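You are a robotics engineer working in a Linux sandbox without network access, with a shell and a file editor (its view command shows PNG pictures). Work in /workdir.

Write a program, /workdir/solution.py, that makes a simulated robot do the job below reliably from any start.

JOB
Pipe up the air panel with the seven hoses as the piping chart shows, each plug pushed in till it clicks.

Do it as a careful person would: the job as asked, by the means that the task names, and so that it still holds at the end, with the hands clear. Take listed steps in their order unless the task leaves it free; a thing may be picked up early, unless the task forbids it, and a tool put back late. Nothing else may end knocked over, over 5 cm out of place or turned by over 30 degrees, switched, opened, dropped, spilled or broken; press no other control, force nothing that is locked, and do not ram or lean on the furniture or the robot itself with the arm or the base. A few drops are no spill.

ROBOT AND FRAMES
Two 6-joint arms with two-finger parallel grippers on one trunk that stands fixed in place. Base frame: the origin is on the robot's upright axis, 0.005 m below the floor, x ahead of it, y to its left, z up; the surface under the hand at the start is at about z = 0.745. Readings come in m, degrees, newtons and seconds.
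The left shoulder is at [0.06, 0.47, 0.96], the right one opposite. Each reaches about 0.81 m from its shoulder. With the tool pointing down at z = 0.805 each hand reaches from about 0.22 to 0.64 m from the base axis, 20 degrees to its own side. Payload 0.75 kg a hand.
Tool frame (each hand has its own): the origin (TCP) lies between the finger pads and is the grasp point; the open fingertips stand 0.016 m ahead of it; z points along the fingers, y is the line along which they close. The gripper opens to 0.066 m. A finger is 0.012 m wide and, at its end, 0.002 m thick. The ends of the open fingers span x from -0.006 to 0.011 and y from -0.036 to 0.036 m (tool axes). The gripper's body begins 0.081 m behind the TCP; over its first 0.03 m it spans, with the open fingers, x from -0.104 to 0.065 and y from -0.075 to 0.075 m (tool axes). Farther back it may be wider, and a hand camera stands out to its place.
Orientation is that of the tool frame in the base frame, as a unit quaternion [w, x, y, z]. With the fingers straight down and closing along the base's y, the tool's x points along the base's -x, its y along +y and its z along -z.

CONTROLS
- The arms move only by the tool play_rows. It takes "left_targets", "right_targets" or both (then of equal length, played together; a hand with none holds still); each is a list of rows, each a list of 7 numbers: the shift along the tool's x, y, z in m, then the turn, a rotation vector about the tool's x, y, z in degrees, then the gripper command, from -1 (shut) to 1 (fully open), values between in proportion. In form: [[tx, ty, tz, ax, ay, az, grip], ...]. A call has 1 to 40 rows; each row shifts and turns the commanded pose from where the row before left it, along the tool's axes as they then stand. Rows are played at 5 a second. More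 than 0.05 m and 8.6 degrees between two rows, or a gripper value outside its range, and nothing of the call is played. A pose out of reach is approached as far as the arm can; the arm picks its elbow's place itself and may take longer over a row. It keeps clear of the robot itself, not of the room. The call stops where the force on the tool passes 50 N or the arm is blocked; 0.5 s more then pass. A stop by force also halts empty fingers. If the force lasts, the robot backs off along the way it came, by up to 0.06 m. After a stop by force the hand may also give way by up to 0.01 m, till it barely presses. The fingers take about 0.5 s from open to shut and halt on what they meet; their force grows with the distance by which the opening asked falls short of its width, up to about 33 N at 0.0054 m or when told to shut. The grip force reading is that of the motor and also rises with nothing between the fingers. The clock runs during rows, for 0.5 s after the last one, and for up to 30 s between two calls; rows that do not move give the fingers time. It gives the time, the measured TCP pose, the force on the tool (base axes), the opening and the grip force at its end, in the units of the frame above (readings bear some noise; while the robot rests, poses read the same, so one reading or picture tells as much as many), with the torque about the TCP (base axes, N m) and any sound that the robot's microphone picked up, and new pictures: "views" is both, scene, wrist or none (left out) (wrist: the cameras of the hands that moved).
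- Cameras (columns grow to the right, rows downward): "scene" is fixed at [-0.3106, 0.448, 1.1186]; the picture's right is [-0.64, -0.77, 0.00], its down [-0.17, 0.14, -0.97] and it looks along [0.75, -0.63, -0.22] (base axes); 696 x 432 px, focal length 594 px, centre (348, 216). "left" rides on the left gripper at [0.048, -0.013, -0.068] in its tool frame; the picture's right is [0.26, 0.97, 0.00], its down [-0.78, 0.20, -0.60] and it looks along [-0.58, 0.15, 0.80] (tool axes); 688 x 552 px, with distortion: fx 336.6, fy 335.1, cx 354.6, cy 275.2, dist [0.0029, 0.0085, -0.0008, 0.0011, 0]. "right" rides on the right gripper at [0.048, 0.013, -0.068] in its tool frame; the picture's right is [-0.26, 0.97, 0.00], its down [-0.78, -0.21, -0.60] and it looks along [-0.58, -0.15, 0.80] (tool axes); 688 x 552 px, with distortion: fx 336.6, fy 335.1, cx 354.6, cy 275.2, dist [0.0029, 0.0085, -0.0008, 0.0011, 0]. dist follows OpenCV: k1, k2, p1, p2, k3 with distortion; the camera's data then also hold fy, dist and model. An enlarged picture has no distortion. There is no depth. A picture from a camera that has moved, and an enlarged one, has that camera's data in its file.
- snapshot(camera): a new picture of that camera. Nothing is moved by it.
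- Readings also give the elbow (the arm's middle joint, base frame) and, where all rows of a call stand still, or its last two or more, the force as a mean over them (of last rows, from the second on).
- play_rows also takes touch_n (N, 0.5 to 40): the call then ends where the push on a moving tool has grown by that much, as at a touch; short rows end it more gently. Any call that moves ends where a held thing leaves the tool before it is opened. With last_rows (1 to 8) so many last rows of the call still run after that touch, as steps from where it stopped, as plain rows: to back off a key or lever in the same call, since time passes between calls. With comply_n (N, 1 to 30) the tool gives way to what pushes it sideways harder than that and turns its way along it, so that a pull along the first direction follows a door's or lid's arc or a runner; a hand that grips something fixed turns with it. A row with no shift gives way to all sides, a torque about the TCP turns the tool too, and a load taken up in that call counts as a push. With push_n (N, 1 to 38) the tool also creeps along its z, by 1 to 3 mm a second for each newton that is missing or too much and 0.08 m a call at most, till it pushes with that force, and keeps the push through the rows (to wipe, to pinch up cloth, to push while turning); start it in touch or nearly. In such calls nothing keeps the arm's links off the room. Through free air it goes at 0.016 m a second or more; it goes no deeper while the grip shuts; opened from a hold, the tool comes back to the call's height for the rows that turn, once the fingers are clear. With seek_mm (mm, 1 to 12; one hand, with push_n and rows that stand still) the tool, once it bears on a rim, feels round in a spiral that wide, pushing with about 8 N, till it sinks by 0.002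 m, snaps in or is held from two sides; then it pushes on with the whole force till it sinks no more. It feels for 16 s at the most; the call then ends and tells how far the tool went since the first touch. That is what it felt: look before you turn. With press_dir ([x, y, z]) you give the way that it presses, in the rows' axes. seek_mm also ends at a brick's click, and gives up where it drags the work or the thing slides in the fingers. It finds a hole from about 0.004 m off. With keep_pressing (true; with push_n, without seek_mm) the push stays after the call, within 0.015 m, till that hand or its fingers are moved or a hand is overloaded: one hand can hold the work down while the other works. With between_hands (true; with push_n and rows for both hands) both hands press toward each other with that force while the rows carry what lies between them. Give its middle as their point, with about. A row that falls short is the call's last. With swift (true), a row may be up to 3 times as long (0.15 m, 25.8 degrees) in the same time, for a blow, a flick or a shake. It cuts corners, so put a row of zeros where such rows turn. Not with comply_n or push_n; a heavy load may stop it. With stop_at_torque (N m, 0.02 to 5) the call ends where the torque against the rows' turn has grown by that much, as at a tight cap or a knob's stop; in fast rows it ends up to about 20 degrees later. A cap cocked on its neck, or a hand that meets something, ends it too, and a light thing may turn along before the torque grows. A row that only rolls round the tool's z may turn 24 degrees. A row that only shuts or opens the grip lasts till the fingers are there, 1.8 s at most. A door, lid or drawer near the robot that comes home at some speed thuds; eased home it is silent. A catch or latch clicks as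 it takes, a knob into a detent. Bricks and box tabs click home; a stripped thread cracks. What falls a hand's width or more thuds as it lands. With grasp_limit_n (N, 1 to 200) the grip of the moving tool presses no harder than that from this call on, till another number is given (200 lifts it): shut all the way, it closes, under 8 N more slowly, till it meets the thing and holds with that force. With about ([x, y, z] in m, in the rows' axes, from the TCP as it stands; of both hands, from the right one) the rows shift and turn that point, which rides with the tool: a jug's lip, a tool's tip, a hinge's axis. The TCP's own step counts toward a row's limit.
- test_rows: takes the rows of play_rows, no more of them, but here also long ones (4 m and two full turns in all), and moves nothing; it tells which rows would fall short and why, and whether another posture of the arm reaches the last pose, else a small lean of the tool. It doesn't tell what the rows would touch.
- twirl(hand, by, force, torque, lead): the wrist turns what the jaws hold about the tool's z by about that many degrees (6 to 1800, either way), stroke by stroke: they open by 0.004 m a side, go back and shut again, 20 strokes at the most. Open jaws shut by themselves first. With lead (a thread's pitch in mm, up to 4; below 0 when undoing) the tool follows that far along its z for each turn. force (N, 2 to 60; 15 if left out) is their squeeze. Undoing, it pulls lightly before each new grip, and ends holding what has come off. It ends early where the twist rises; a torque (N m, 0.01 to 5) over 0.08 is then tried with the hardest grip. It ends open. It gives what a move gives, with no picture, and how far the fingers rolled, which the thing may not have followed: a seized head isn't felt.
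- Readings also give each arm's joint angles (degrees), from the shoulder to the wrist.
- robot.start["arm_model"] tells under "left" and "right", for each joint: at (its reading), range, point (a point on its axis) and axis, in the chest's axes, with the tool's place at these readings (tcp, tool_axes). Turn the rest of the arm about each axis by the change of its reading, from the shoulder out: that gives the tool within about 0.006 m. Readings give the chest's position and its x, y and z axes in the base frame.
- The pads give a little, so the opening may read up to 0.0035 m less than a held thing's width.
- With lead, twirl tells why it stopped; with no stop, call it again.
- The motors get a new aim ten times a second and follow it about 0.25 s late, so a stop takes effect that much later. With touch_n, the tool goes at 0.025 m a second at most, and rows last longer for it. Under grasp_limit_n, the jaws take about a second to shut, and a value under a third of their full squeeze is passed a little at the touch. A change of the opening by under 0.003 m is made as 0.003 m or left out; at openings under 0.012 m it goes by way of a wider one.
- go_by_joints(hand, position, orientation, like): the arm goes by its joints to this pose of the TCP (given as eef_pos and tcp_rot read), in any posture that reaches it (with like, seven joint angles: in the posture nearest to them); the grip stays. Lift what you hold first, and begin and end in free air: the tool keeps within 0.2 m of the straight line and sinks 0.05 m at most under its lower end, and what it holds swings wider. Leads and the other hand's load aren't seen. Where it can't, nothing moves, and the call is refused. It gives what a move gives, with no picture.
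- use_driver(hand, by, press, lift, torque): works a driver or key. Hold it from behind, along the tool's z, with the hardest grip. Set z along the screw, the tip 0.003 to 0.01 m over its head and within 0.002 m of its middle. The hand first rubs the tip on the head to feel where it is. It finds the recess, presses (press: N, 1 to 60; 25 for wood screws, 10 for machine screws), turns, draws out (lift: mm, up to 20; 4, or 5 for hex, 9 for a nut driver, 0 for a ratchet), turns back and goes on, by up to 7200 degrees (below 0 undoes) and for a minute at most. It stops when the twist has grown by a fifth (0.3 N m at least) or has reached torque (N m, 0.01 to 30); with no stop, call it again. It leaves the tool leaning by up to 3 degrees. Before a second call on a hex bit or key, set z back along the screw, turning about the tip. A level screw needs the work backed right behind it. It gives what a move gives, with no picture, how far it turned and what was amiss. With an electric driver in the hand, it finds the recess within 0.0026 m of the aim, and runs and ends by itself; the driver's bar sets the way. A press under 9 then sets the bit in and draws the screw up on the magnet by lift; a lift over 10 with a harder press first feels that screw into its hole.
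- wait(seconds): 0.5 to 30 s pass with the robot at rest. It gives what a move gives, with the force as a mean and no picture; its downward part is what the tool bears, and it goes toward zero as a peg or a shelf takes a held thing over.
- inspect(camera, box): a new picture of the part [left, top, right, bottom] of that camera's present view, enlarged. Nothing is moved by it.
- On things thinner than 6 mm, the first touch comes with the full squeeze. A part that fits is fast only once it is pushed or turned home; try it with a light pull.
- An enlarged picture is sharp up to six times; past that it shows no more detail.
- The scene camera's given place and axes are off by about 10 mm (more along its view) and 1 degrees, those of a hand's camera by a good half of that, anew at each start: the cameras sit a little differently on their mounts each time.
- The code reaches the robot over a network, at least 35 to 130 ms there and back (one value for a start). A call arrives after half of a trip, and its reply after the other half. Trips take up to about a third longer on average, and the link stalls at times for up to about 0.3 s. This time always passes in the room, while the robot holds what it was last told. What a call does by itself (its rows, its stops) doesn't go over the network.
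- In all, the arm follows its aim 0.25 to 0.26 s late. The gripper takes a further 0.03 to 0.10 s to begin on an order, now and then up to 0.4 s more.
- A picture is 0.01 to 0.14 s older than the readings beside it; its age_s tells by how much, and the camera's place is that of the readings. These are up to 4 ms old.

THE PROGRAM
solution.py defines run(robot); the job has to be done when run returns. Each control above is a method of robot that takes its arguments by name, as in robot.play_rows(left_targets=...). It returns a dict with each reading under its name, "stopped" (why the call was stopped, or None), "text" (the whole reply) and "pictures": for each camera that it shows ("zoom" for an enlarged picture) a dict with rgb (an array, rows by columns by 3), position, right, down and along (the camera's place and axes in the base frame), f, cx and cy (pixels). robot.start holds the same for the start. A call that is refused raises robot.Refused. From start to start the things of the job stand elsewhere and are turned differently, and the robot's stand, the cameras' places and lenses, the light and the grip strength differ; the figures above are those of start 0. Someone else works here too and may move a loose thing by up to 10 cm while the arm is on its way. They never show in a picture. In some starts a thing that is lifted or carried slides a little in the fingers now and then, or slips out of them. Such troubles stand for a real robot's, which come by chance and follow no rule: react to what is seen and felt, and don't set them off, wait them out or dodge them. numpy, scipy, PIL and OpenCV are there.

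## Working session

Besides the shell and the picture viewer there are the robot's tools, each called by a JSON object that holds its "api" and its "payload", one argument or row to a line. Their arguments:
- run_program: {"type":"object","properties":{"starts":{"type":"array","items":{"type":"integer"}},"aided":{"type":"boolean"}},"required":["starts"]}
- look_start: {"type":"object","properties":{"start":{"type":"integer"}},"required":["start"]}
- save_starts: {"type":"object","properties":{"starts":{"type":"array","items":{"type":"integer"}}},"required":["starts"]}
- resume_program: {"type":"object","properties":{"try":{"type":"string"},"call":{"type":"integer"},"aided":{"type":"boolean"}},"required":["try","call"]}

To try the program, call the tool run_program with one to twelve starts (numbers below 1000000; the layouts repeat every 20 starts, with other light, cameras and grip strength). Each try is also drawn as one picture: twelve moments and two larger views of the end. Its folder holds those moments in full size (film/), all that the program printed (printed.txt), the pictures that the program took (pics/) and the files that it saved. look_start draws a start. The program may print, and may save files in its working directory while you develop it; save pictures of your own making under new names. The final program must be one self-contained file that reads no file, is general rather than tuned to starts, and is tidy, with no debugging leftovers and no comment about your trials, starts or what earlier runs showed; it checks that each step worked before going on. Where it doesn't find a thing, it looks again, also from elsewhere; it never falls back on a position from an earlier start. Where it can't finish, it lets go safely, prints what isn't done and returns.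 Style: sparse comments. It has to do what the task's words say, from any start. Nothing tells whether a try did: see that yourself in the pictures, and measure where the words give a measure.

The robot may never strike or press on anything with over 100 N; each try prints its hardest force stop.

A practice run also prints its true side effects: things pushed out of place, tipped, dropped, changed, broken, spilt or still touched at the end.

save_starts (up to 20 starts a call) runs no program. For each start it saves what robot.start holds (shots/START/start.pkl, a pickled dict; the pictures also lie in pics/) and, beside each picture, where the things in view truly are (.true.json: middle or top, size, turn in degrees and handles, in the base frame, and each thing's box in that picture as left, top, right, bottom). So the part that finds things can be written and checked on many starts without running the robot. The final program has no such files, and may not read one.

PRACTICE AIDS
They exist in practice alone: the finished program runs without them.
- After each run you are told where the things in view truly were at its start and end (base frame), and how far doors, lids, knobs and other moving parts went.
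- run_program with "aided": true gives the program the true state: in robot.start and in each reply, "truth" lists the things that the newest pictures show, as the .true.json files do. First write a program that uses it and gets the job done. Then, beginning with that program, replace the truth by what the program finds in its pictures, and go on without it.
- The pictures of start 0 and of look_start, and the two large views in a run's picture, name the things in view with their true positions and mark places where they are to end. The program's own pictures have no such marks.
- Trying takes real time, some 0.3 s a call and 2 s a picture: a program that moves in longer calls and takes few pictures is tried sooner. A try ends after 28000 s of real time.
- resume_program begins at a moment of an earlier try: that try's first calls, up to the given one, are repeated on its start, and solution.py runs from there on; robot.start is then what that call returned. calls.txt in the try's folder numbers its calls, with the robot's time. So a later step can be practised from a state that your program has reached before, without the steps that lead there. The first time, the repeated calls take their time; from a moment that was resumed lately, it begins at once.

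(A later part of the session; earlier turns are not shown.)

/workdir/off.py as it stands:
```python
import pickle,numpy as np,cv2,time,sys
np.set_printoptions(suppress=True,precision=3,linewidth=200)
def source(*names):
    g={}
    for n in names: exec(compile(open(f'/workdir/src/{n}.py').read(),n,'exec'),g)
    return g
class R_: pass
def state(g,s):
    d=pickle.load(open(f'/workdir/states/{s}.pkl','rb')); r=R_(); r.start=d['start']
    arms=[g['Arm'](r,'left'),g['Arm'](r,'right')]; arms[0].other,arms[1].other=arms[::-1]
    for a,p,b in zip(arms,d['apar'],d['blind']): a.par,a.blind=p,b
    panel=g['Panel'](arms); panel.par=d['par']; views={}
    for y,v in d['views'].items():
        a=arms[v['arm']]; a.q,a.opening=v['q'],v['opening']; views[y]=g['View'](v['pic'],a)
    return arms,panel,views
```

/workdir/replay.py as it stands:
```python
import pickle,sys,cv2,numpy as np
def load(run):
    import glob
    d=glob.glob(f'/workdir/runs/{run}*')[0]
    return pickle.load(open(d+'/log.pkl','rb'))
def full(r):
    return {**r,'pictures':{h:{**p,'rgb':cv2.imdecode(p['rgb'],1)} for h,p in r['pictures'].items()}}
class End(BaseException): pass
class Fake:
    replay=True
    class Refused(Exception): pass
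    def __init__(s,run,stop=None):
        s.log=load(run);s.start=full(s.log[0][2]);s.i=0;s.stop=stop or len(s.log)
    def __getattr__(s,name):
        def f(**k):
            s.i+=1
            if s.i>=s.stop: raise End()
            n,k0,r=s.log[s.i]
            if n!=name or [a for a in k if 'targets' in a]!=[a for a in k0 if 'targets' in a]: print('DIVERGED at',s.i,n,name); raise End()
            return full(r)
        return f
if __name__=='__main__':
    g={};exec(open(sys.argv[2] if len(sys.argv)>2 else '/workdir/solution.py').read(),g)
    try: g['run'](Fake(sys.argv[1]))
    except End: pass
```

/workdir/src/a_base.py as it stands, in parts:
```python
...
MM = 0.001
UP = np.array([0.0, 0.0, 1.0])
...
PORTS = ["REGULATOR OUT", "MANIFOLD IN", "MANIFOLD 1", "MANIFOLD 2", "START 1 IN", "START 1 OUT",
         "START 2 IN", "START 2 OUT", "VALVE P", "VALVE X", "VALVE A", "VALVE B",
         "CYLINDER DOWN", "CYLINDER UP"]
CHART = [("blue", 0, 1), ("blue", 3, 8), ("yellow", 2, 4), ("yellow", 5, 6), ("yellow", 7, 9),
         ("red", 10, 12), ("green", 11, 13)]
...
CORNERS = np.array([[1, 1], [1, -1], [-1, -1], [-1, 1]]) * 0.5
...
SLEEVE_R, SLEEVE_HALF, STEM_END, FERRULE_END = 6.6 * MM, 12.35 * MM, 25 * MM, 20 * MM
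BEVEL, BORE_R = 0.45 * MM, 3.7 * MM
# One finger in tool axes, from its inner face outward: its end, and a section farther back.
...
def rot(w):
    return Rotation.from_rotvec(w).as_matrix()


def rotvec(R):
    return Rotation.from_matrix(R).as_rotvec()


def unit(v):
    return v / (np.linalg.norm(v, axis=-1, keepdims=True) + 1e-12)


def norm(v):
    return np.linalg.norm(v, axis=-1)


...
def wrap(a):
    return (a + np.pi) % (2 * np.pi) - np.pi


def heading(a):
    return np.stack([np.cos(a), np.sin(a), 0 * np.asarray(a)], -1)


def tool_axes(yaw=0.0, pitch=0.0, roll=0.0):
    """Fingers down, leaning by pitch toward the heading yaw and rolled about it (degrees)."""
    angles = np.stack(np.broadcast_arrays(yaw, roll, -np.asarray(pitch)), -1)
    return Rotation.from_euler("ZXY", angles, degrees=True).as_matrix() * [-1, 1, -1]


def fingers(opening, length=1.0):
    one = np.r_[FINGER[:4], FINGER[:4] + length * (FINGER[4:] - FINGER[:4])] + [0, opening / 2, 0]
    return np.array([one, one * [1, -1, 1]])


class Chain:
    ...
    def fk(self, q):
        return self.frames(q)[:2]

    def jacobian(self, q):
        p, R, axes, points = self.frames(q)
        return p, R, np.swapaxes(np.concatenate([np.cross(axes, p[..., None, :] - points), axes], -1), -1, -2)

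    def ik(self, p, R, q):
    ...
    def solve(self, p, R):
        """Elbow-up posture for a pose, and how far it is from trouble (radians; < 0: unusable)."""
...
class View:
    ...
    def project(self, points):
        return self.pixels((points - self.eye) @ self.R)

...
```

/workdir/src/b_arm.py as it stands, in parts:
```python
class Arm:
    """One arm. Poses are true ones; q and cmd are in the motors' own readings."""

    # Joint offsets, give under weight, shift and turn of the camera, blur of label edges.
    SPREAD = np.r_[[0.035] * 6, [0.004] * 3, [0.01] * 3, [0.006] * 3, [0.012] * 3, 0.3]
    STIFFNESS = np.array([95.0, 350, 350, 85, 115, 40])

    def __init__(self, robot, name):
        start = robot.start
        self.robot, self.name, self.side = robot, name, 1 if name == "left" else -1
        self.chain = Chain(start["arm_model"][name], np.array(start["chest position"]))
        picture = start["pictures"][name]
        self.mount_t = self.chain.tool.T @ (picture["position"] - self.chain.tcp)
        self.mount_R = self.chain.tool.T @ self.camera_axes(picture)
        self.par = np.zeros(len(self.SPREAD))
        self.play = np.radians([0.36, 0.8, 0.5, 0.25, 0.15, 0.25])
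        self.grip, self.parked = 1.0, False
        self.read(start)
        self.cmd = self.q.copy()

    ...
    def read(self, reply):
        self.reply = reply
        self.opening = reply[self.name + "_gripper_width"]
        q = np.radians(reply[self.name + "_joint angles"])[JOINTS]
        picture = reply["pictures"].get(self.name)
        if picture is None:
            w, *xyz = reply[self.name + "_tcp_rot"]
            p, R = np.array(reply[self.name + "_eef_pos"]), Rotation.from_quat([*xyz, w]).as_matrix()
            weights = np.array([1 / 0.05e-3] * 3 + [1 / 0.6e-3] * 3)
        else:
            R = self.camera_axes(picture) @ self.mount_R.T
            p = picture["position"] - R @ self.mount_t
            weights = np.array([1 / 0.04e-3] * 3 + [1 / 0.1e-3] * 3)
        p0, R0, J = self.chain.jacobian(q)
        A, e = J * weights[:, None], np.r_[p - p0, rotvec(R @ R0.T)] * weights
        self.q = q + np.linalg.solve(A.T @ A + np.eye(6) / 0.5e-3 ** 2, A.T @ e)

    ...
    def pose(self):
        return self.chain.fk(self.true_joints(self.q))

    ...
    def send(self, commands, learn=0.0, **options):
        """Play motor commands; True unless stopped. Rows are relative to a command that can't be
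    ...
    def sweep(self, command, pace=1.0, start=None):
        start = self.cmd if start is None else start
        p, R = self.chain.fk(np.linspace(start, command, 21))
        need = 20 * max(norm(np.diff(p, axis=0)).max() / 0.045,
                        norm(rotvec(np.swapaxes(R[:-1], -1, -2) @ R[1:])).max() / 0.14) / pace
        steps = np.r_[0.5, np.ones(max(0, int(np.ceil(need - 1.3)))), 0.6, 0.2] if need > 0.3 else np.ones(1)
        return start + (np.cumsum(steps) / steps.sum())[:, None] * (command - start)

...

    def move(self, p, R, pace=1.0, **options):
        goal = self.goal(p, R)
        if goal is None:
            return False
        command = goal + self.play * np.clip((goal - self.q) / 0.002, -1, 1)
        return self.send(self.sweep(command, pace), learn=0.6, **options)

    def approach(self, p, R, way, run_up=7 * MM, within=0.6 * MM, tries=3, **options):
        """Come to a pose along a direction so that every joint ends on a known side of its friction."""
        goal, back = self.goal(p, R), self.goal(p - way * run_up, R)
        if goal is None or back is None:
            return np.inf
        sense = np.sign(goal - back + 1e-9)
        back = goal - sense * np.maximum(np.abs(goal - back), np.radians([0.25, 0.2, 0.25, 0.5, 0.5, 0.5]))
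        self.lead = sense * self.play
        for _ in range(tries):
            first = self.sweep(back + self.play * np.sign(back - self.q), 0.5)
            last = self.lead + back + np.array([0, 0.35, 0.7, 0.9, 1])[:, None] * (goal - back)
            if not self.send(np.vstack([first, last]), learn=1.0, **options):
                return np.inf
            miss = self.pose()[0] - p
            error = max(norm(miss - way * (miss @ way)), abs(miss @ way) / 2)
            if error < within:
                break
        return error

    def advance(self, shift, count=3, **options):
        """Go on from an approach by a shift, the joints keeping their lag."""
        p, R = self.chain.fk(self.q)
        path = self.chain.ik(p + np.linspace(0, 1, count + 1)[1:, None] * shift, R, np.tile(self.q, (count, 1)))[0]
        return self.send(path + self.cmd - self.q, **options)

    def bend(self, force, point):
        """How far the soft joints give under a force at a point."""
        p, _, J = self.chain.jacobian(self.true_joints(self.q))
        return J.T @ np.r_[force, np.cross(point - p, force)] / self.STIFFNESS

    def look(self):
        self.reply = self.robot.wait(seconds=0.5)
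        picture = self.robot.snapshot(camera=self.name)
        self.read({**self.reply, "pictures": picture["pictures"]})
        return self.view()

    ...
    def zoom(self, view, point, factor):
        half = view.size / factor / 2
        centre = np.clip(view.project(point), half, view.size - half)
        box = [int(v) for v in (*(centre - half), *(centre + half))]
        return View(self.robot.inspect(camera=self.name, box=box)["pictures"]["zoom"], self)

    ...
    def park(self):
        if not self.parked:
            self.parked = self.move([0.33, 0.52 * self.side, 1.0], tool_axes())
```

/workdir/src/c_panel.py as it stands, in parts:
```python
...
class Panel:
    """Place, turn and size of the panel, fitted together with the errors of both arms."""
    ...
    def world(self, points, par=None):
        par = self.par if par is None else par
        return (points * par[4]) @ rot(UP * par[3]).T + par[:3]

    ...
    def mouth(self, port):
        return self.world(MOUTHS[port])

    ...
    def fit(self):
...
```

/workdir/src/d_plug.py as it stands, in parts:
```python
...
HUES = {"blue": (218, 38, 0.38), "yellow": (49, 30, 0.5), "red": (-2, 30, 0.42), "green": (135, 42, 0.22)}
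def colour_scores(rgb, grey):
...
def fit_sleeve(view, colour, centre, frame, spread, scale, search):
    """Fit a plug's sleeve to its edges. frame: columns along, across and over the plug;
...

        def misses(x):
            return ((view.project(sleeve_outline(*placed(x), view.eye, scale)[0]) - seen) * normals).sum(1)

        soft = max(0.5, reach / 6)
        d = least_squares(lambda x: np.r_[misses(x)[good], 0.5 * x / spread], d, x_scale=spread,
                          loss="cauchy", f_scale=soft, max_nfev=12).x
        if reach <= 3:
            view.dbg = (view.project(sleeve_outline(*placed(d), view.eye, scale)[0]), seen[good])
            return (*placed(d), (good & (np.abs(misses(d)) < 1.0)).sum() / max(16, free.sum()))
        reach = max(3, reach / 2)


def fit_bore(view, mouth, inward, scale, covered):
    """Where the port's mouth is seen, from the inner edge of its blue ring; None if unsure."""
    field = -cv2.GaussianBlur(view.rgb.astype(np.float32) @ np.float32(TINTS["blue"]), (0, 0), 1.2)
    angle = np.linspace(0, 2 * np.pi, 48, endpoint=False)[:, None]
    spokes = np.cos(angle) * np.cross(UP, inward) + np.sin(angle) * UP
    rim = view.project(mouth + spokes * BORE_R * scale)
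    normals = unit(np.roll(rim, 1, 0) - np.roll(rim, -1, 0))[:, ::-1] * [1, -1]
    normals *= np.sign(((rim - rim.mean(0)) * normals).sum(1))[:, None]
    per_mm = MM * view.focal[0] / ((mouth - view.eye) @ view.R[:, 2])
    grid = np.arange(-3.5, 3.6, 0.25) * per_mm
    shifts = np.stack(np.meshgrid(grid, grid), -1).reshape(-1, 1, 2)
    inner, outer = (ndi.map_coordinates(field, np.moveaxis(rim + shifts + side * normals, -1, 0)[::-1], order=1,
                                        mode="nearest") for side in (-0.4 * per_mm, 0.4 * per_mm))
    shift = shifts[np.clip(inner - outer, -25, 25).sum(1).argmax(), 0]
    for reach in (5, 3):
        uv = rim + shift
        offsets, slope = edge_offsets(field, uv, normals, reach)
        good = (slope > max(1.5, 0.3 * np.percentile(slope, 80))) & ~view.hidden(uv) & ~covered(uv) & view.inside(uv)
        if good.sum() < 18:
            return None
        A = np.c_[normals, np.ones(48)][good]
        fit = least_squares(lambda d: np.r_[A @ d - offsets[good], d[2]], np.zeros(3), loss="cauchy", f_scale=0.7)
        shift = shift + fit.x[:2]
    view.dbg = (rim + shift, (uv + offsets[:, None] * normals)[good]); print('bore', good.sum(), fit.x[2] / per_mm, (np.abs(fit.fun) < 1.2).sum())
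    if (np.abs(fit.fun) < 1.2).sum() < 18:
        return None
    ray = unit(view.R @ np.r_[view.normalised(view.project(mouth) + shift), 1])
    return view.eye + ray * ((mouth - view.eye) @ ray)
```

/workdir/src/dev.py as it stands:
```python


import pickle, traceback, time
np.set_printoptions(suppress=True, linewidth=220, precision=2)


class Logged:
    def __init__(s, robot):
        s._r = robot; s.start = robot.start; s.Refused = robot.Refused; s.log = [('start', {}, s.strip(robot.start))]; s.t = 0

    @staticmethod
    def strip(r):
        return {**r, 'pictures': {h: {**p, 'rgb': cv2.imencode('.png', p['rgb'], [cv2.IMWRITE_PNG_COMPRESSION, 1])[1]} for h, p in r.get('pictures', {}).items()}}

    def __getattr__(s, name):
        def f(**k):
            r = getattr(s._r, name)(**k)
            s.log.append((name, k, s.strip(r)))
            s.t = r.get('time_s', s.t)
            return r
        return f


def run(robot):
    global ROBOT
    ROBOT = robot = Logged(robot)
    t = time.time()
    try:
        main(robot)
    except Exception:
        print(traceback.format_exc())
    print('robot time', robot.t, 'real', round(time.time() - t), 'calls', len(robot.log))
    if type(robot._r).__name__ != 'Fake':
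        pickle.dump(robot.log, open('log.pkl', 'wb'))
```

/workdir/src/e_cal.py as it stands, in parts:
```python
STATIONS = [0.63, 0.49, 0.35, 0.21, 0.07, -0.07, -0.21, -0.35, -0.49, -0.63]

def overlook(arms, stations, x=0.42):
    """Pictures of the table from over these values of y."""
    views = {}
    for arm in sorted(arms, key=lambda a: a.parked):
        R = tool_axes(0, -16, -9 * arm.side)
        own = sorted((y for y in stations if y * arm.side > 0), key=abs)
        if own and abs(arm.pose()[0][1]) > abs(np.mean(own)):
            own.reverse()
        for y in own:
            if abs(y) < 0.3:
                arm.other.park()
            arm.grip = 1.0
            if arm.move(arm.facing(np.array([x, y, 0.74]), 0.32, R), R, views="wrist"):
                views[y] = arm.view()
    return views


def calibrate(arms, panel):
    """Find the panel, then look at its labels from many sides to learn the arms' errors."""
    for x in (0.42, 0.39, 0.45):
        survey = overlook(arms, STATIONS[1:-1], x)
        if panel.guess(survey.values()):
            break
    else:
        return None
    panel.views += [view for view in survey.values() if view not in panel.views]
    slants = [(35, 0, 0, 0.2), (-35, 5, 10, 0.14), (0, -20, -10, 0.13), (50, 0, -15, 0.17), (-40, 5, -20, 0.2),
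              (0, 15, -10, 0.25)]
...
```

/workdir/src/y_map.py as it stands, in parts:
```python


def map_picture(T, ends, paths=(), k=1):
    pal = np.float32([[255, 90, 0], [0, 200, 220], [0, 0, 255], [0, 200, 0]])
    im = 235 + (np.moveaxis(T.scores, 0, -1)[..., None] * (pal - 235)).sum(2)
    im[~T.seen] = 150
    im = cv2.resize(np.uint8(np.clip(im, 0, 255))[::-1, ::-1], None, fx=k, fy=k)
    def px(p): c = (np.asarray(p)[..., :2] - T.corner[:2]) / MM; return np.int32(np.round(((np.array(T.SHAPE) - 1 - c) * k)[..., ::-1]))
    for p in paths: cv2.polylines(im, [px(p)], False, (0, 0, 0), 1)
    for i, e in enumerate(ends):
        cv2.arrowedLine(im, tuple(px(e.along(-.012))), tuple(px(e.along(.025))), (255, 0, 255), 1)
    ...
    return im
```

```bash
cd /workdir; head -5 runs/014_start0/printed.txt | cut -c1-250; cat > /tmp/t.py <<'E'
import sys; sys.path.insert(0,'/workdir')
from replay import *
import off
g=off.source('a_base','b_arm')
np.set_printoptions(suppress=True,precision=2,linewidth=200)
log=load('011'); r=off.R_(); r.start=full(log[0][2]); a=g['Arm'](r,'left')
import re
E=[np.array(m.split(),float) for m in re.findall(r' e \[([^\]]*)\]',open('/workdir/runs/011_start0/printed.txt').read())]
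F=[np.array(m.split(),float) for m in re.findall(r' F \[([^\]]*)\]',open('/workdir/runs/011_start0/printed.txt').read())]
for n,k,rep in log:
    if 'left_force' not in rep: continue
    for e,f in zip(E,F):
        if np.allclose(f,rep['left_force']) and abs(e[0])>1:
            a.read({**rep,'pictures':{}}); J=a.chain.jacobian(a.q)[2]; t=J.T@np.r_[f,rep['left_moment']]
            print(f,np.array(rep['left_moment']),'tau',t,'K',(t/np.radians(e)).round())
E
python /tmp/t.py
```

```text
start 214.1 d [0. 0. 0.] rot [0. 0. 0.] F [-7.1, 7.3, 2.5] tau [0.29 0.11 1.97 0.03 1.63 0.05] 0.0125  
{'push_n': 10} 216.7 d [ 5.44 -0.62 -0.48] rot [ 0.47  0.78 -0.01] F [-15.8, 15.0, 7.8] tau [ 1.06 -1.27  3.22  0.24  3.43  0.19] 0.0125  
  after 217.8 d [ 5.44 -0.62 -0.48] rot [ 0.47  0.78 -0.01] F [-16.2, 15.4, 8.1] tau [ 1.05 -1.39  3.25  0.28  3.49  0.22] 0.0125  
{'push_n': 20} 220.4 d [ 6.73 -1.91 -1.97] rot [ 1.68  2.36 -0.6 ] F [-28.7, 26.6, 15.2] tau [ 2.31 -2.8   5.17  0.61  6.5   0.29] 0.0128  
  after 221.5 d [ 6.74 -1.93 -2.1 ] rot [ 1.7   2.34 -0.7 ] F [-28.0, 28.1, 14.7] tau [ 1.46 -2.32  5.56  0.4   6.69  0.2 ] 0.0128  
[-8.   2.8  2.6] [0.04 0.1  0.02] tau [1.17 0.17 2.42 0.32 1.56 0.03] K [ -61.   16. -207.  -88. -115.  -37.]
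[-10.4   2.6   0.7] [0.03 0.03 0.03] tau [1.95 1.41 3.59 0.49 1.95 0.03] K [ -64.  193. -290.  -64. -106.   -7.]
[-15.3   3.6   2.2] [0.08 0.18 0.04] tau [2.96 1.58 5.02 0.78 2.93 0.05] K [ -68.  216. -264.  -51. -109.   20.]
[-18.5   3.5   2.8] [0.13 0.18 0.03] tau [3.96 1.74 5.83 0.98 3.44 0.03] K [ -73.  322. -263.  -42. -105.    4.]
[-20.8   2.6   1.8] [ 0.08  0.23 -0.03] tau [ 5.09  2.52  6.65  1.25  3.77 -0.01] K [ -76.  721. -263.  -48.  -97.   -2.]
[-19.5   0.7  -1.2] [ 0.08  0.39 -0.08] tau [ 5.57  3.85  6.85  1.38  3.62 -0.04] K [  -69. -7349.  -226.   -54.  -116.    -7.]
[-20.4  -0.5  -3.2] [ 0.03  0.39 -0.12] tau [ 6.39  4.88  7.44  1.56  3.71 -0.06] K [  -67. -1554.  -214.   -53.  -112.   -12.]
[-7.1  4.2  0.2] [-0.02  0.02  0.03] tau [1.64 1.25 2.17 0.4  1.45 0.04] K [ -61.  110. -277.  -71. -169.  -17.]
[-13.    6.6   2.1] [-0.05  0.02  0.07] tau [3.45 1.01 3.1  0.84 2.35 0.08] K [ -70.   63. -135.  -57. -409.  -18.]
[-15.2   5.4   1.9] [0.14 0.19 0.01] tau [5.08 1.49 3.56 1.19 2.75 0.04] K [ -73.  125. -187.  -61. -171.  -20.]
[-20.7   8.2   2.6] [-0.05  0.07  0.03] tau [6.53 1.82 4.68 1.56 3.56 0.06] K [ -73.  268. -353.  -59. -134.  -32.]
[-17.7   3.   -0.4] [ 0.1   0.27 -0.08] tau [ 7.39  2.98  4.36  1.75  2.96 -0.01] K [ -68.  437. -233.  -52. -112.  -39.]
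```

```bash
cd /workdir; sed -i 's/STIFFNESS = np.array(\[95.0, 350, 350, 85, 115, 40\])/STIFFNESS = np.array([70.0, 265, 230, 54, 112, 30])/' src/b_arm.py; cat > src/z_exp8.py <<'E'


def main(robot):
    arm = Arm(robot, 'left'); n = heading(-0.022); arm.grip = -1
    p0, R0 = arm.pose(); q0 = arm.q.copy(); tip = p0 + R0[:, 2] * .012 + n * .02
    def show(tag):
        r = arm.reply; p, R = arm.pose(); J = arm.chain.jacobian(arm.q)[2]
        print(tag, r['time_s'], 'd', (p - p0) * 1000, 'rot', np.degrees(rotvec(R @ R0.T)), 'F', r['left_force'], 'tau', J.T @ np.r_[r['left_force'], r['left_moment']], 'err', round(1000 * norm(arm.chain.fk(arm.cmd)[0] - p)), (r['stopped'] or '')[:50])
    def resync():
        r = arm.reply; J = arm.chain.jacobian(arm.q)[2]
        arm.cmd = arm.q - J.T @ np.r_[r['left_force'], r['left_moment']] / arm.STIFFNESS * -1
    for F in (8, 12, 14, 16, 17, 18, 19, 20, 22, 24, 26):
        ok = arm.send(arm.sweep(q0 + arm.bend(n * F, tip), .3)); show(f'ramp {F}')
        if not ok: break
    arm.read(robot.wait(seconds=.5))
    for F in (12, 18, 24, 28):
        ok = arm.send(arm.sweep(q0 + arm.bend(n * F, tip), .5), push_n=F, press_dir=(R0.T @ n).tolist()); show(f'push_n {F}')
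        if not ok: break
    if ok: arm.send(arm.sweep(q0, .5)); show('unload')
    arm.cmd = arm.q.copy() if not ok else arm.cmd
    for F in (22, 28):
        arm.send(arm.sweep(q0 + arm.bend(n * 14, tip), .6)); show('pre')
        ok = arm.send(np.linspace(arm.cmd, q0 + arm.bend(n * F, tip), 1 + int(np.ceil((F - 14) / 8)))[1:]); show(f'fast {F}')
        if ok: arm.send(arm.sweep(q0, .5)); show('unload')
E
cat src/a_base.py src/b_arm.py src/z_exp8.py src/y_res.py src/dev.py > solution.py
```

```text
(no output)
```

{"api": "resume_program", "payload": {
  "try": "011_start0",
  "call": 131
}}

```text
start 0: the program ran to its end; ended at 248 s after 16 calls; force stops 0; side effects: air plug2b is still touched; picture: runs/015_start0/film.png
truly, at the start (base frame, m): blue hose middle [0.36, -0.168, 0.748]; blue plug middle [0.478, -0.146, 0.752], turned -102.0 degrees; blue plug middle [0.469, -0.238, 0.752], turned -118.0 degrees; blue hose middle [0.314, 0.054, 0.748]; blue plug middle [0.406, 0.137, 0.752], turned -82.0 degrees; blue plug middle [0.442, -0.013, 0.752], turned -110.0 degrees; yellow hose middle [0.392, 0.091, 0.748]; yellow plug middle [0.489, 0.085, 0.752], turned -104.0 degrees; yellow plug middle [0.473, 0.059, 0.752], turned -96.0 degrees; yellow hose middle [0.378, -0.426, 0.75]; yellow plug middle [0.477, -0.399, 0.752], turned -85.0 degrees; yellow plug middle [0.451, -0.426, 0.752], turned -79.0 degrees; yellow hose middle [0.361, -0.089, 0.748]; yellow plug middle [0.43, -0.04, 0.752], turned -76.0 degrees; yellow plug middle [0.459, -0.069, 0.752], turned -68.0 degrees; red hose middle [0.33, -0.517, 0.748]
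truly, at the end (base frame, m): blue hose middle [0.36, -0.168, 0.748]; blue plug middle [0.478, -0.146, 0.752], turned -102.0 degrees; blue plug middle [0.469, -0.238, 0.752], turned -118.0 degrees; blue hose middle [0.366, 0.112, 0.754]; blue plug middle [0.496, 0.171, 0.777], turned -90.0 degrees; blue plug middle [0.442, -0.012, 0.752], turned -128.0 degrees; yellow hose middle [0.403, 0.021, 0.758]; yellow plug middle [0.488, 0.083, 0.752], turned -74.0 degrees; yellow plug middle [0.495, -0.02, 0.776], turned -90.0 degrees; yellow hose middle [0.378, -0.426, 0.75]; yellow plug middle [0.477, -0.399, 0.752], turned -85.0 degrees; yellow plug middle [0.451, -0.426, 0.752], turned -79.0 degrees; yellow hose middle [0.361, -0.089, 0.748]; yellow plug middle [0.43, -0.04, 0.752], turned -76.0 degrees; yellow plug middle [0.459, -0.069, 0.752], turned -68.0 degrees; red hose middle [0.33, -0.517, 0.748]
ramp 8 228.6 d [-0.09 -0.12  0.12] rot [ 0.19  0.02 -0.18] F [-8.3, -2.2, -4.4] tau [ 5.09  3.77  2.92  1.16  1.35 -0.07] err 39 
ramp 12 230.0 d [ 0.01 -0.22  0.11] rot [ 0.15 -0.02 -0.17] F [-12.4, -2.8, -2.6] tau [7.22 2.88 2.79 1.68 1.52 0.02] err 58 
ramp 14 231.2 d [ 0.01 -0.31  0.13] rot [ 0.17  0.01 -0.18] F [-16.4, 2.3, 0.3] tau [ 7.06  2.03  3.45  1.57  2.39 -0.07] err 68 
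ramp 16 232.5 d [ 0.01 -0.3   0.12] rot [ 0.11  0.   -0.26] F [-16.2, -1.3, -2.5] tau [ 8.59  3.43  3.76  2.02  2.19 -0.08] err 78 
ramp 17 233.7 d [ 0.05 -0.45  0.13] rot [ 0.06  0.04 -0.16] F [-19.2, -0.4, -2.9] tau [ 9.61  4.09  4.58  2.22  2.65 -0.06] err 83 
ramp 18 234.9 d [ 0.13 -0.42  0.02] rot [ 0.02  0.   -0.15] F [-14.7, -2.7, 2.3] tau [8.3  0.11 1.59 1.95 1.58 0.03] err 88 
ramp 19 236.1 d [ 0.12 -0.5  -0.07] rot [ 0.07 -0.06 -0.27] F [-20.1, -0.5, -0.4] tau [9.99 2.58 3.84 2.29 2.57 0.  ] err 93 
ramp 20 237.2 d [ 0.01  0.01 -0.09] rot [-0.02  0.13 -0.15] F [-1.6, 3.1, 3.7] tau [-0.65 -1.92 -0.51 -0.22  0.21  0.03] err 0 stopped in row 3 (left hand): the arm was blocked;
push_n 12 239.9 d [ 0.98 -0.65 -0.48] rot [ 1.15  1.08 -0.63] F [-19.8, 4.3, 10.1] tau [ 7.87 -3.31  1.23  1.86  2.78 -0.08] err 58 
push_n 18 241.3 d [ 0.9  -0.88 -0.57] rot [ 0.96  0.92 -0.59] F [-24.3, 3.5, 9.5] tau [10.45 -2.34  2.26  2.48  3.44 -0.1 ] err 88 
push_n 24 242.4 d [ 0.8  -0.29 -0.37] rot [ 1.07  1.24 -0.54] F [-1.4, 4.6, 7.1] tau [-1.41 -3.89 -1.41 -0.35  0.23  0.06] err 0 stopped in row 3 (left hand): the arm was blocked;
pre 244.0 d [ 0.1  -0.86 -0.95] rot [-0.1   0.11 -0.3 ] F [-11.6, -4.9, 2.9] tau [ 8.   -0.88  0.38  1.86  0.91 -0.17] err 69 
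fast 22 245.2 d [-0.01 -0.56 -0.95] rot [-0.34  0.06 -0.11] F [-2.1, 2.5, 4.2] tau [-0.16 -2.21 -0.66 -0.02  0.21  0.07] err 0 stopped in row 1 (left hand): the arm was blocked;
pre 246.8 d [-0.11 -0.74 -0.77] rot [-0.17  0.01 -0.17] F [-11.1, -7.2, -3.5] tau [ 8.71  2.89  2.11  2.08  1.02 -0.11] err 69 
fast 28 248.1 d [ 0.11 -0.47 -0.87] rot [-0.16 -0.1  -0.17] F [-0.8, 2.2, 3.2] tau [-0.67 -1.74 -0.59 -0.19  0.09  0.05] err 0 stopped in row 2 (left hand): the arm was blocked;
robot time 248.1 real 22 calls 17
```

```bash
cd /workdir; cat runs/015_start0/printed.txt | cut -c1-250
```

```text
ramp 8 228.6 d [-0.09 -0.12  0.12] rot [ 0.19  0.02 -0.18] F [-8.3, -2.2, -4.4] tau [ 5.09  3.77  2.92  1.16  1.35 -0.07] err 39 
ramp 12 230.0 d [ 0.01 -0.22  0.11] rot [ 0.15 -0.02 -0.17] F [-12.4, -2.8, -2.6] tau [7.22 2.88 2.79 1.68 1.52 0.02] err 58 
ramp 14 231.2 d [ 0.01 -0.31  0.13] rot [ 0.17  0.01 -0.18] F [-16.4, 2.3, 0.3] tau [ 7.06  2.03  3.45  1.57  2.39 -0.07] err 68 
ramp 16 232.5 d [ 0.01 -0.3   0.12] rot [ 0.11  0.   -0.26] F [-16.2, -1.3, -2.5] tau [ 8.59  3.43  3.76  2.02  2.19 -0.08] err 78 
ramp 17 233.7 d [ 0.05 -0.45  0.13] rot [ 0.06  0.04 -0.16] F [-19.2, -0.4, -2.9] tau [ 9.61  4.09  4.58  2.22  2.65 -0.06] err 83 
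ramp 18 234.9 d [ 0.13 -0.42  0.02] rot [ 0.02  0.   -0.15] F [-14.7, -2.7, 2.3] tau [8.3  0.11 1.59 1.95 1.58 0.03] err 88 
ramp 19 236.1 d [ 0.12 -0.5  -0.07] rot [ 0.07 -0.06 -0.27] F [-20.1, -0.5, -0.4] tau [9.99 2.58 3.84 2.29 2.57 0.  ] err 93 
ramp 20 237.2 d [ 0.01  0.01 -0.09] rot [-0.02  0.13 -0.15] F [-1.6, 3.1, 3.7] tau [-0.65 -1.92 -0.51 -0.22  0.21  0.03] err 0 stopped in row 3 (left hand): the arm was blocked;
push_n 12 239.9 d [ 0.98 -0.65 -0.48] rot [ 1.15  1.08 -0.63] F [-19.8, 4.3, 10.1] tau [ 7.87 -3.31  1.23  1.86  2.78 -0.08] err 58 
push_n 18 241.3 d [ 0.9  -0.88 -0.57] rot [ 0.96  0.92 -0.59] F [-24.3, 3.5, 9.5] tau [10.45 -2.34  2.26  2.48  3.44 -0.1 ] err 88 
push_n 24 242.4 d [ 0.8  -0.29 -0.37] rot [ 1.07  1.24 -0.54] F [-1.4, 4.6, 7.1] tau [-1.41 -3.89 -1.41 -0.35  0.23  0.06] err 0 stopped in row 3 (left hand): the arm was blocked;
pre 244.0 d [ 0.1  -0.86 -0.95] rot [-0.1   0.11 -0.3 ] F [-11.6, -4.9, 2.9] tau [ 8.   -0.88  0.38  1.86  0.91 -0.17] err 69 
fast 22 245.2 d [-0.01 -0.56 -0.95] rot [-0.34  0.06 -0.11] F [-2.1, 2.5, 4.2] tau [-0.16 -2.21 -0.66 -0.02  0.21  0.07] err 0 stopped in row 1 (left hand): the arm was blocked;
pre 246.8 d [-0.11 -0.74 -0.77] rot [-0.17  0.01 -0.17] F [-11.1, -7.2, -3.5] tau [ 8.71  2.89  2.11  2.08  1.02 -0.11] err 69 
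fast 28 248.1 d [ 0.11 -0.47 -0.87] rot [-0.16 -0.1  -0.17] F [-0.8, 2.2, 3.2] tau [-0.67 -1.74 -0.59 -0.19  0.09  0.05] err 0 stopped in row 2 (left hand): the arm was blocked;
robot time 248.1 real 22 calls 17
```

```bash
cd /workdir; python - <<'E'
s=open('src/b_arm.py').read()
old=s[s.index("    def move(self"):s.index("    def approach(self")]
new='''    def move(self, p, R, pace=1.0, straight=False, **options):
        goal = self.goal(p, R)
        if goal is None:
            return False
        commands = self.sweep(goal + self.play * np.clip((goal - self.q) / 0.002, -1, 1), pace)
        if straight:
            part = (norm(commands - self.cmd) / max(1e-9, norm(commands[-1] - self.cmd)))[:, None]
            seeds = self.q + part * (goal - self.q)
            ends = self.chain.fk(np.array([self.q, goal]))[0]
            path, ok = self.chain.ik(ends[0] + part * (ends[1] - ends[0]), self.chain.fk(seeds)[1], seeds)
            if ok.all():
                commands = commands + path - seeds
        return self.send(commands, learn=0.6, **options)

'''
s=s.replace(old,new)
s=s.replace('''        self.grip, self.parked = 1.0, False
''','''        self.grip, self.parked, self.clicked = 1.0, False, False
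        self.other = self.blind = self.lead = None
''')
s=s.replace('''        self.reply = reply
        self.opening''','''        self.reply = reply
        self.clicked |= any(line.startswith("heard") and ("snap" in line or "click" in line)
                            for line in reply.get("text", "").splitlines())
        self.opening''')
s=s.replace('''    def look(self):''','''    def set_opening(self, width):
        self.grip = float(np.clip(width / 0.033 - 1, -1, 1))

    def look(self):''')
open('src/b_arm.py','w').write(s)

s=open('src/e_cal.py').read()
s=s.replace("def overlook(arms, stations, x=0.42):","def overlook(arms, stations, x=0.385):").replace("tool_axes(0, -16, -9 * arm.side)","tool_axes(0, -22, -9 * arm.side)").replace("for x in (0.42, 0.39, 0.45):","for x in (0.385, 0.42, 0.35):").replace("0.74]), 0.32, R)","0.74]), 0.31, R)")
open('src/e_cal.py','w').write(s)

s=open('src/d_plug.py').read()
s=s.replace("; print('bore', good.sum(), fit.x[2] / per_mm, (np.abs(fit.fun) < 1.2).sum())","  # dbg").replace("seen[good])\n","seen[good])  # dbg\n")
s=s.replace("def fit_bore(view, mouth, inward, scale, covered):","def fit_bore(view, mouth, inward, scale):").replace(" & ~covered(uv)","")
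open('src/d_plug.py','w').write(s)
E
cat > src/f_table.py <<'E'


COLOURS = list(HUES)
LENGTHS = {"blue": 0.392, "yellow": 0.285, "red": 0.325, "green": 0.333}
PARTNER = {a: b for _, *pair in CHART for a, b in (pair, pair[::-1])}
STEP, NO_WAY = 3 * MM, 45.0


def patch(along, across):
    return np.stack(np.meshgrid(along, across), -1).reshape(-1, 2) * MM


def laid_out(offsets, centre, angle):
    """Offsets (along, across) placed at centres with headings; they become the last axis but one."""
    way = heading(np.asarray(angle))[..., None, :2]
    return np.asarray(centre)[..., None, :2] + offsets[:, :1] * way + offsets[:, 1:] * way[..., ::-1] * [-1, 1]


def matchings(items):
    if not items:
        yield []
    for k in range(1, len(items)):
        for rest in matchings(items[1:k] + items[k + 1:]):
            yield [(items[0], items[k])] + rest


class End:
    """A plug, loose on the table or in a port; sure tells how clearly its mate is known."""

    def __init__(self, colour, centre, angle, port=None):
        self.colour, self.centre, self.angle, self.port = colour, centre, angle, port
        self.mate, self.sure, self.path = None, 0.0, None

    def along(self, distance):
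        return self.centre + distance * heading(self.angle)


class Table:
    """A map of the hoses' colours in front of the panel, one millimetre a cell."""

    SHAPE = (520, 1240)

    def __init__(self, panel):
        self.panel, self.layers, self.ends, self.filled = panel, {}, [], {}
        self.corner = np.array([0.11, panel.par[1] - 0.95, panel.table + 4 * MM])
        self.points = self.corner + np.moveaxis(np.indices(self.SHAPE + (1,))[..., 0], 0, -1) * MM
        local = panel.local(self.points)
        self.area = (local[..., 0] < -14 * MM) & (local[..., 1] < 0.25) & (local[..., 1] > -0.93)

    def sample(self, field, points, outside=0.0):
        cells = np.moveaxis((points[..., :2] - self.corner[:2]) / MM, -1, 0)
        return ndi.map_coordinates(field, cells, order=1, cval=outside)

    def paint(self, field, end, half_length, half_width, value):
        box = laid_out(CORNERS * 2 * [half_length, half_width], end.centre, end.angle)
        cv2.fillConvexPoly(field, np.int32(16 * (box - self.corner[:2])[:, ::-1] / MM), value, shift=4)

    def take(self, views):
        for station, view in views.items():
            first, last = np.clip((view.eye[1] - self.corner[1]) / MM + np.array([-260, 260]), 0, self.SHAPE[1] - 2)
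            part = np.s_[:, int(first):int(last) + 2]
            uv = view.project(self.points[part]).astype(np.float32)
            seen = self.area[part] & (cv2.remap(np.uint8(~view.arm.blind), uv, None, cv2.INTER_NEAREST) > 0)
            if seen.sum() > 5000:
                rgb = cv2.remap(view.rgb, uv, None, cv2.INTER_LINEAR)
                grey = np.median(rgb[seen], axis=0)
                scores = [cv2.morphologyEx(score, cv2.MORPH_TOPHAT, np.ones((35, 35))) for score in colour_scores(rgb, grey)]
                slant = np.where(seen, np.abs(self.points[part][..., 1] - view.eye[1]), 1.0)
                self.layers[station] = view, grey, part, slant, scores
        least = np.ones(self.SHAPE)
        for _, _, part, slant, _ in self.layers.values():
            least[part] = np.minimum(least[part], slant)
        self.seen, self.scores = least < 1, np.zeros((4,) + self.SHAPE, np.float32)
        for _, _, part, slant, scores in self.layers.values():
            for total, score in zip(self.scores, scores):
                total[part] = np.maximum(total[part], score * (slant < np.minimum(least[part] + 0.016, 1)))

    def nearest_view(self, point):
        return min(self.layers.values(), key=lambda layer: abs(layer[0].eye[1] - point[1]))[:2]

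    def seat(self, port):
        return self.panel.mouth(port) - 11 * MM * self.panel.inward

    def in_port(self, port):
        """A seated plug, where it shows on the map."""
        point = self.seat(port)
        eye = self.nearest_view(point)[0].eye
        return End(self.filled[port], eye + (point - eye) * (eye[2] - self.corner[2]) / (eye[2] - point[2]),
                   self.panel.par[3], port)

    def shows_plug(self, port):
        view, grey = self.nearest_view(self.seat(port))
        spots = view.project(self.seat(port) + np.arange(-8, 1, 2)[:, None] * MM * self.panel.inward)
        score = colour_scores(view.rgb, grey)[COLOURS.index(self.filled[port])]
        return ndi.map_coordinates(score, spots.T[::-1], order=1).mean()

    def find_plugs(self, colour, count):
        s, k = self.panel.scale, COLOURS.index(colour)
        own, others = self.scores[k].copy(), np.delete(self.scores, k, 0).max(0)
        for port in self.filled:
            if self.filled[port] == colour:
                self.paint(own, self.in_port(port), 18 * MM, 12 * MM, 0)
        inside = patch(np.linspace(-10.5, 10.5, 8), np.linspace(-5, 5, 5)) * s
        sides = patch(np.linspace(-10, 10, 6), [-9.5, 9.5]) * s
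        beyond = patch([-18, -15.5, 15.5, 18], np.linspace(-5, 5, 5)) * s
        tail = patch(np.linspace(21.5, 29, 6), [0]) * s
        angles, plugs = np.radians(np.arange(0, 180, 5)), []
        cells = np.argwhere(ndi.uniform_filter(own, 11) > 0.5)
        centres = self.corner[:2] + cells[cells.sum(1) % 2 == 0] * MM

        def fits(places):
            mean = [self.sample(field, laid_out(offsets, places[:, None], angles)).mean(-1)
                    for field, offsets in ((own, inside), (others, inside), (own, sides), (own, beyond))]
            return mean[0] + 0.6 * np.minimum(mean[1], 0.3) - 0.45 * mean[2] - 0.8 * mean[3]

        score = fits(centres)
        while len(plugs) < count and score.size and score.max() > 0.55:
            i, j = np.unravel_index(score.argmax(), score.shape)
            fan = angles[j] + np.array([[0], [np.pi]]) + np.radians([-10, -5, 0, 5, 10])
            hose = self.sample(own, laid_out(tail, centres[i], fan)).mean(-1).max(-1)
            plugs.append(End(colour, np.r_[centres[i], self.panel.table + SLEEVE_R * s],
                             wrap(angles[j] + np.pi * (hose[0] > hose[1]))))
            plugs[-1].tag = '%.2f %.1f' % (score.max(), abs(hose[0] - hose[1]))  # dbg
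            self.paint(own, plugs[-1], 12 * MM, 6 * MM, 0)
            near = norm(centres - centres[i]) < 0.035
            score[near] = fits(centres[near])
        return plugs

    def hose_cost(self, colour):
        k = COLOURS.index(colour)
        own, cover = self.scores[k].copy(), np.delete(self.scores, k, 0).max(0)
        for end in self.ends:
            if end.colour == colour:
                self.paint(own, end, 13 * MM, 8 * MM, 0)
            self.paint(cover, end, 22 * MM, 4 * MM, 0.7)
        own /= np.maximum(0.5, cv2.dilate(own, np.ones((5, 5))))
        return 1 - np.maximum.reduce([own, 0.7 * cv2.dilate(cover, np.ones((3, 3))), np.float32(0.65) * ~self.seen])

    def trace(self, start, ends, cost):
        """Follow the hose from a plug by a beam search: the cheapest way to each other plug, and to none."""
        back, length = -(FERRULE_END + 2 * MM) * self.panel.scale, LENGTHS[start.colour]
        tails, angles = np.array([e.along(back)[:2] for e in ends]), np.array([e.angle for e in ends])
        raised = np.array([e.port is not None for e in ends]) * 1.0
        lengths = length + 0.012 * (raised + (start.port is not None))
        turns = np.array([-0.3, -0.18, -0.1, -0.04, 0, 0.04, 0.1, 0.18, 0.3])
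        place = laid_out(patch([0], [-4, -2, 0, 2, 4]), start.along(back), start.angle)
        angle, total = np.full(5, start.angle + np.pi), np.array([1.0, 0.3, 0, 0.3, 1.0])
        history, best = [], {}
        for n in range(1, int(1.2 * length / STEP)):
            angle = (angle[:, None] + turns).ravel()
            parent = np.arange(len(angle)) // len(turns)
            place = place[parent] + STEP * heading(angle)[:, :2]
            total = (total[:, None] + 5 * turns ** 2).ravel() + self.sample(cost, place, 0.35)
            order = total.argsort()
            key = np.int64(np.c_[place / (1.5 * MM), angle / 0.12] + 4096) @ [1, 1 << 14, 1 << 28]
            order = order[np.sort(np.unique(key[order], return_index=True)[1])]
            region = np.int64(place[order] / 0.012 + 512) @ [1, 1024]
            grouped, rank = region.argsort(kind="stable"), np.empty(len(order), int)
            rank[grouped] = np.arange(len(order)) - np.searchsorted(region[grouped], region[grouped])
            order = order[(rank < 30) & (total[order] < total.min() + 16)][:900]
            place, angle, total = place[order], angle[order], total[order]
            history.append((place, parent[order]))
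            closing = (total[:, None] + (norm(place[:, None] - tails) / ((4 + 3 * raised) * MM)) ** 2
                       + (wrap(angle[:, None] - angles) / 0.4) ** 2 + ((n * STEP / lengths - 1) / 0.035) ** 2)
            for end, column in zip(ends, closing.T):
                if end is not start and column.min() < best.get(end, (NO_WAY,))[0]:
                    best[end] = column.min(), n, column.argmin()
            if n * STEP < 0.9 * length:
                best[None] = total[0], n, 0
        found = {}
        for end, (value, n, i) in best.items():
            path = []
            for place, parent in history[n - 1::-1]:
                path.append(place[i])
                i = parent[i]
            found[end] = value, np.array(path[::-1])
        return found

    def pair(self, colour, count, before):
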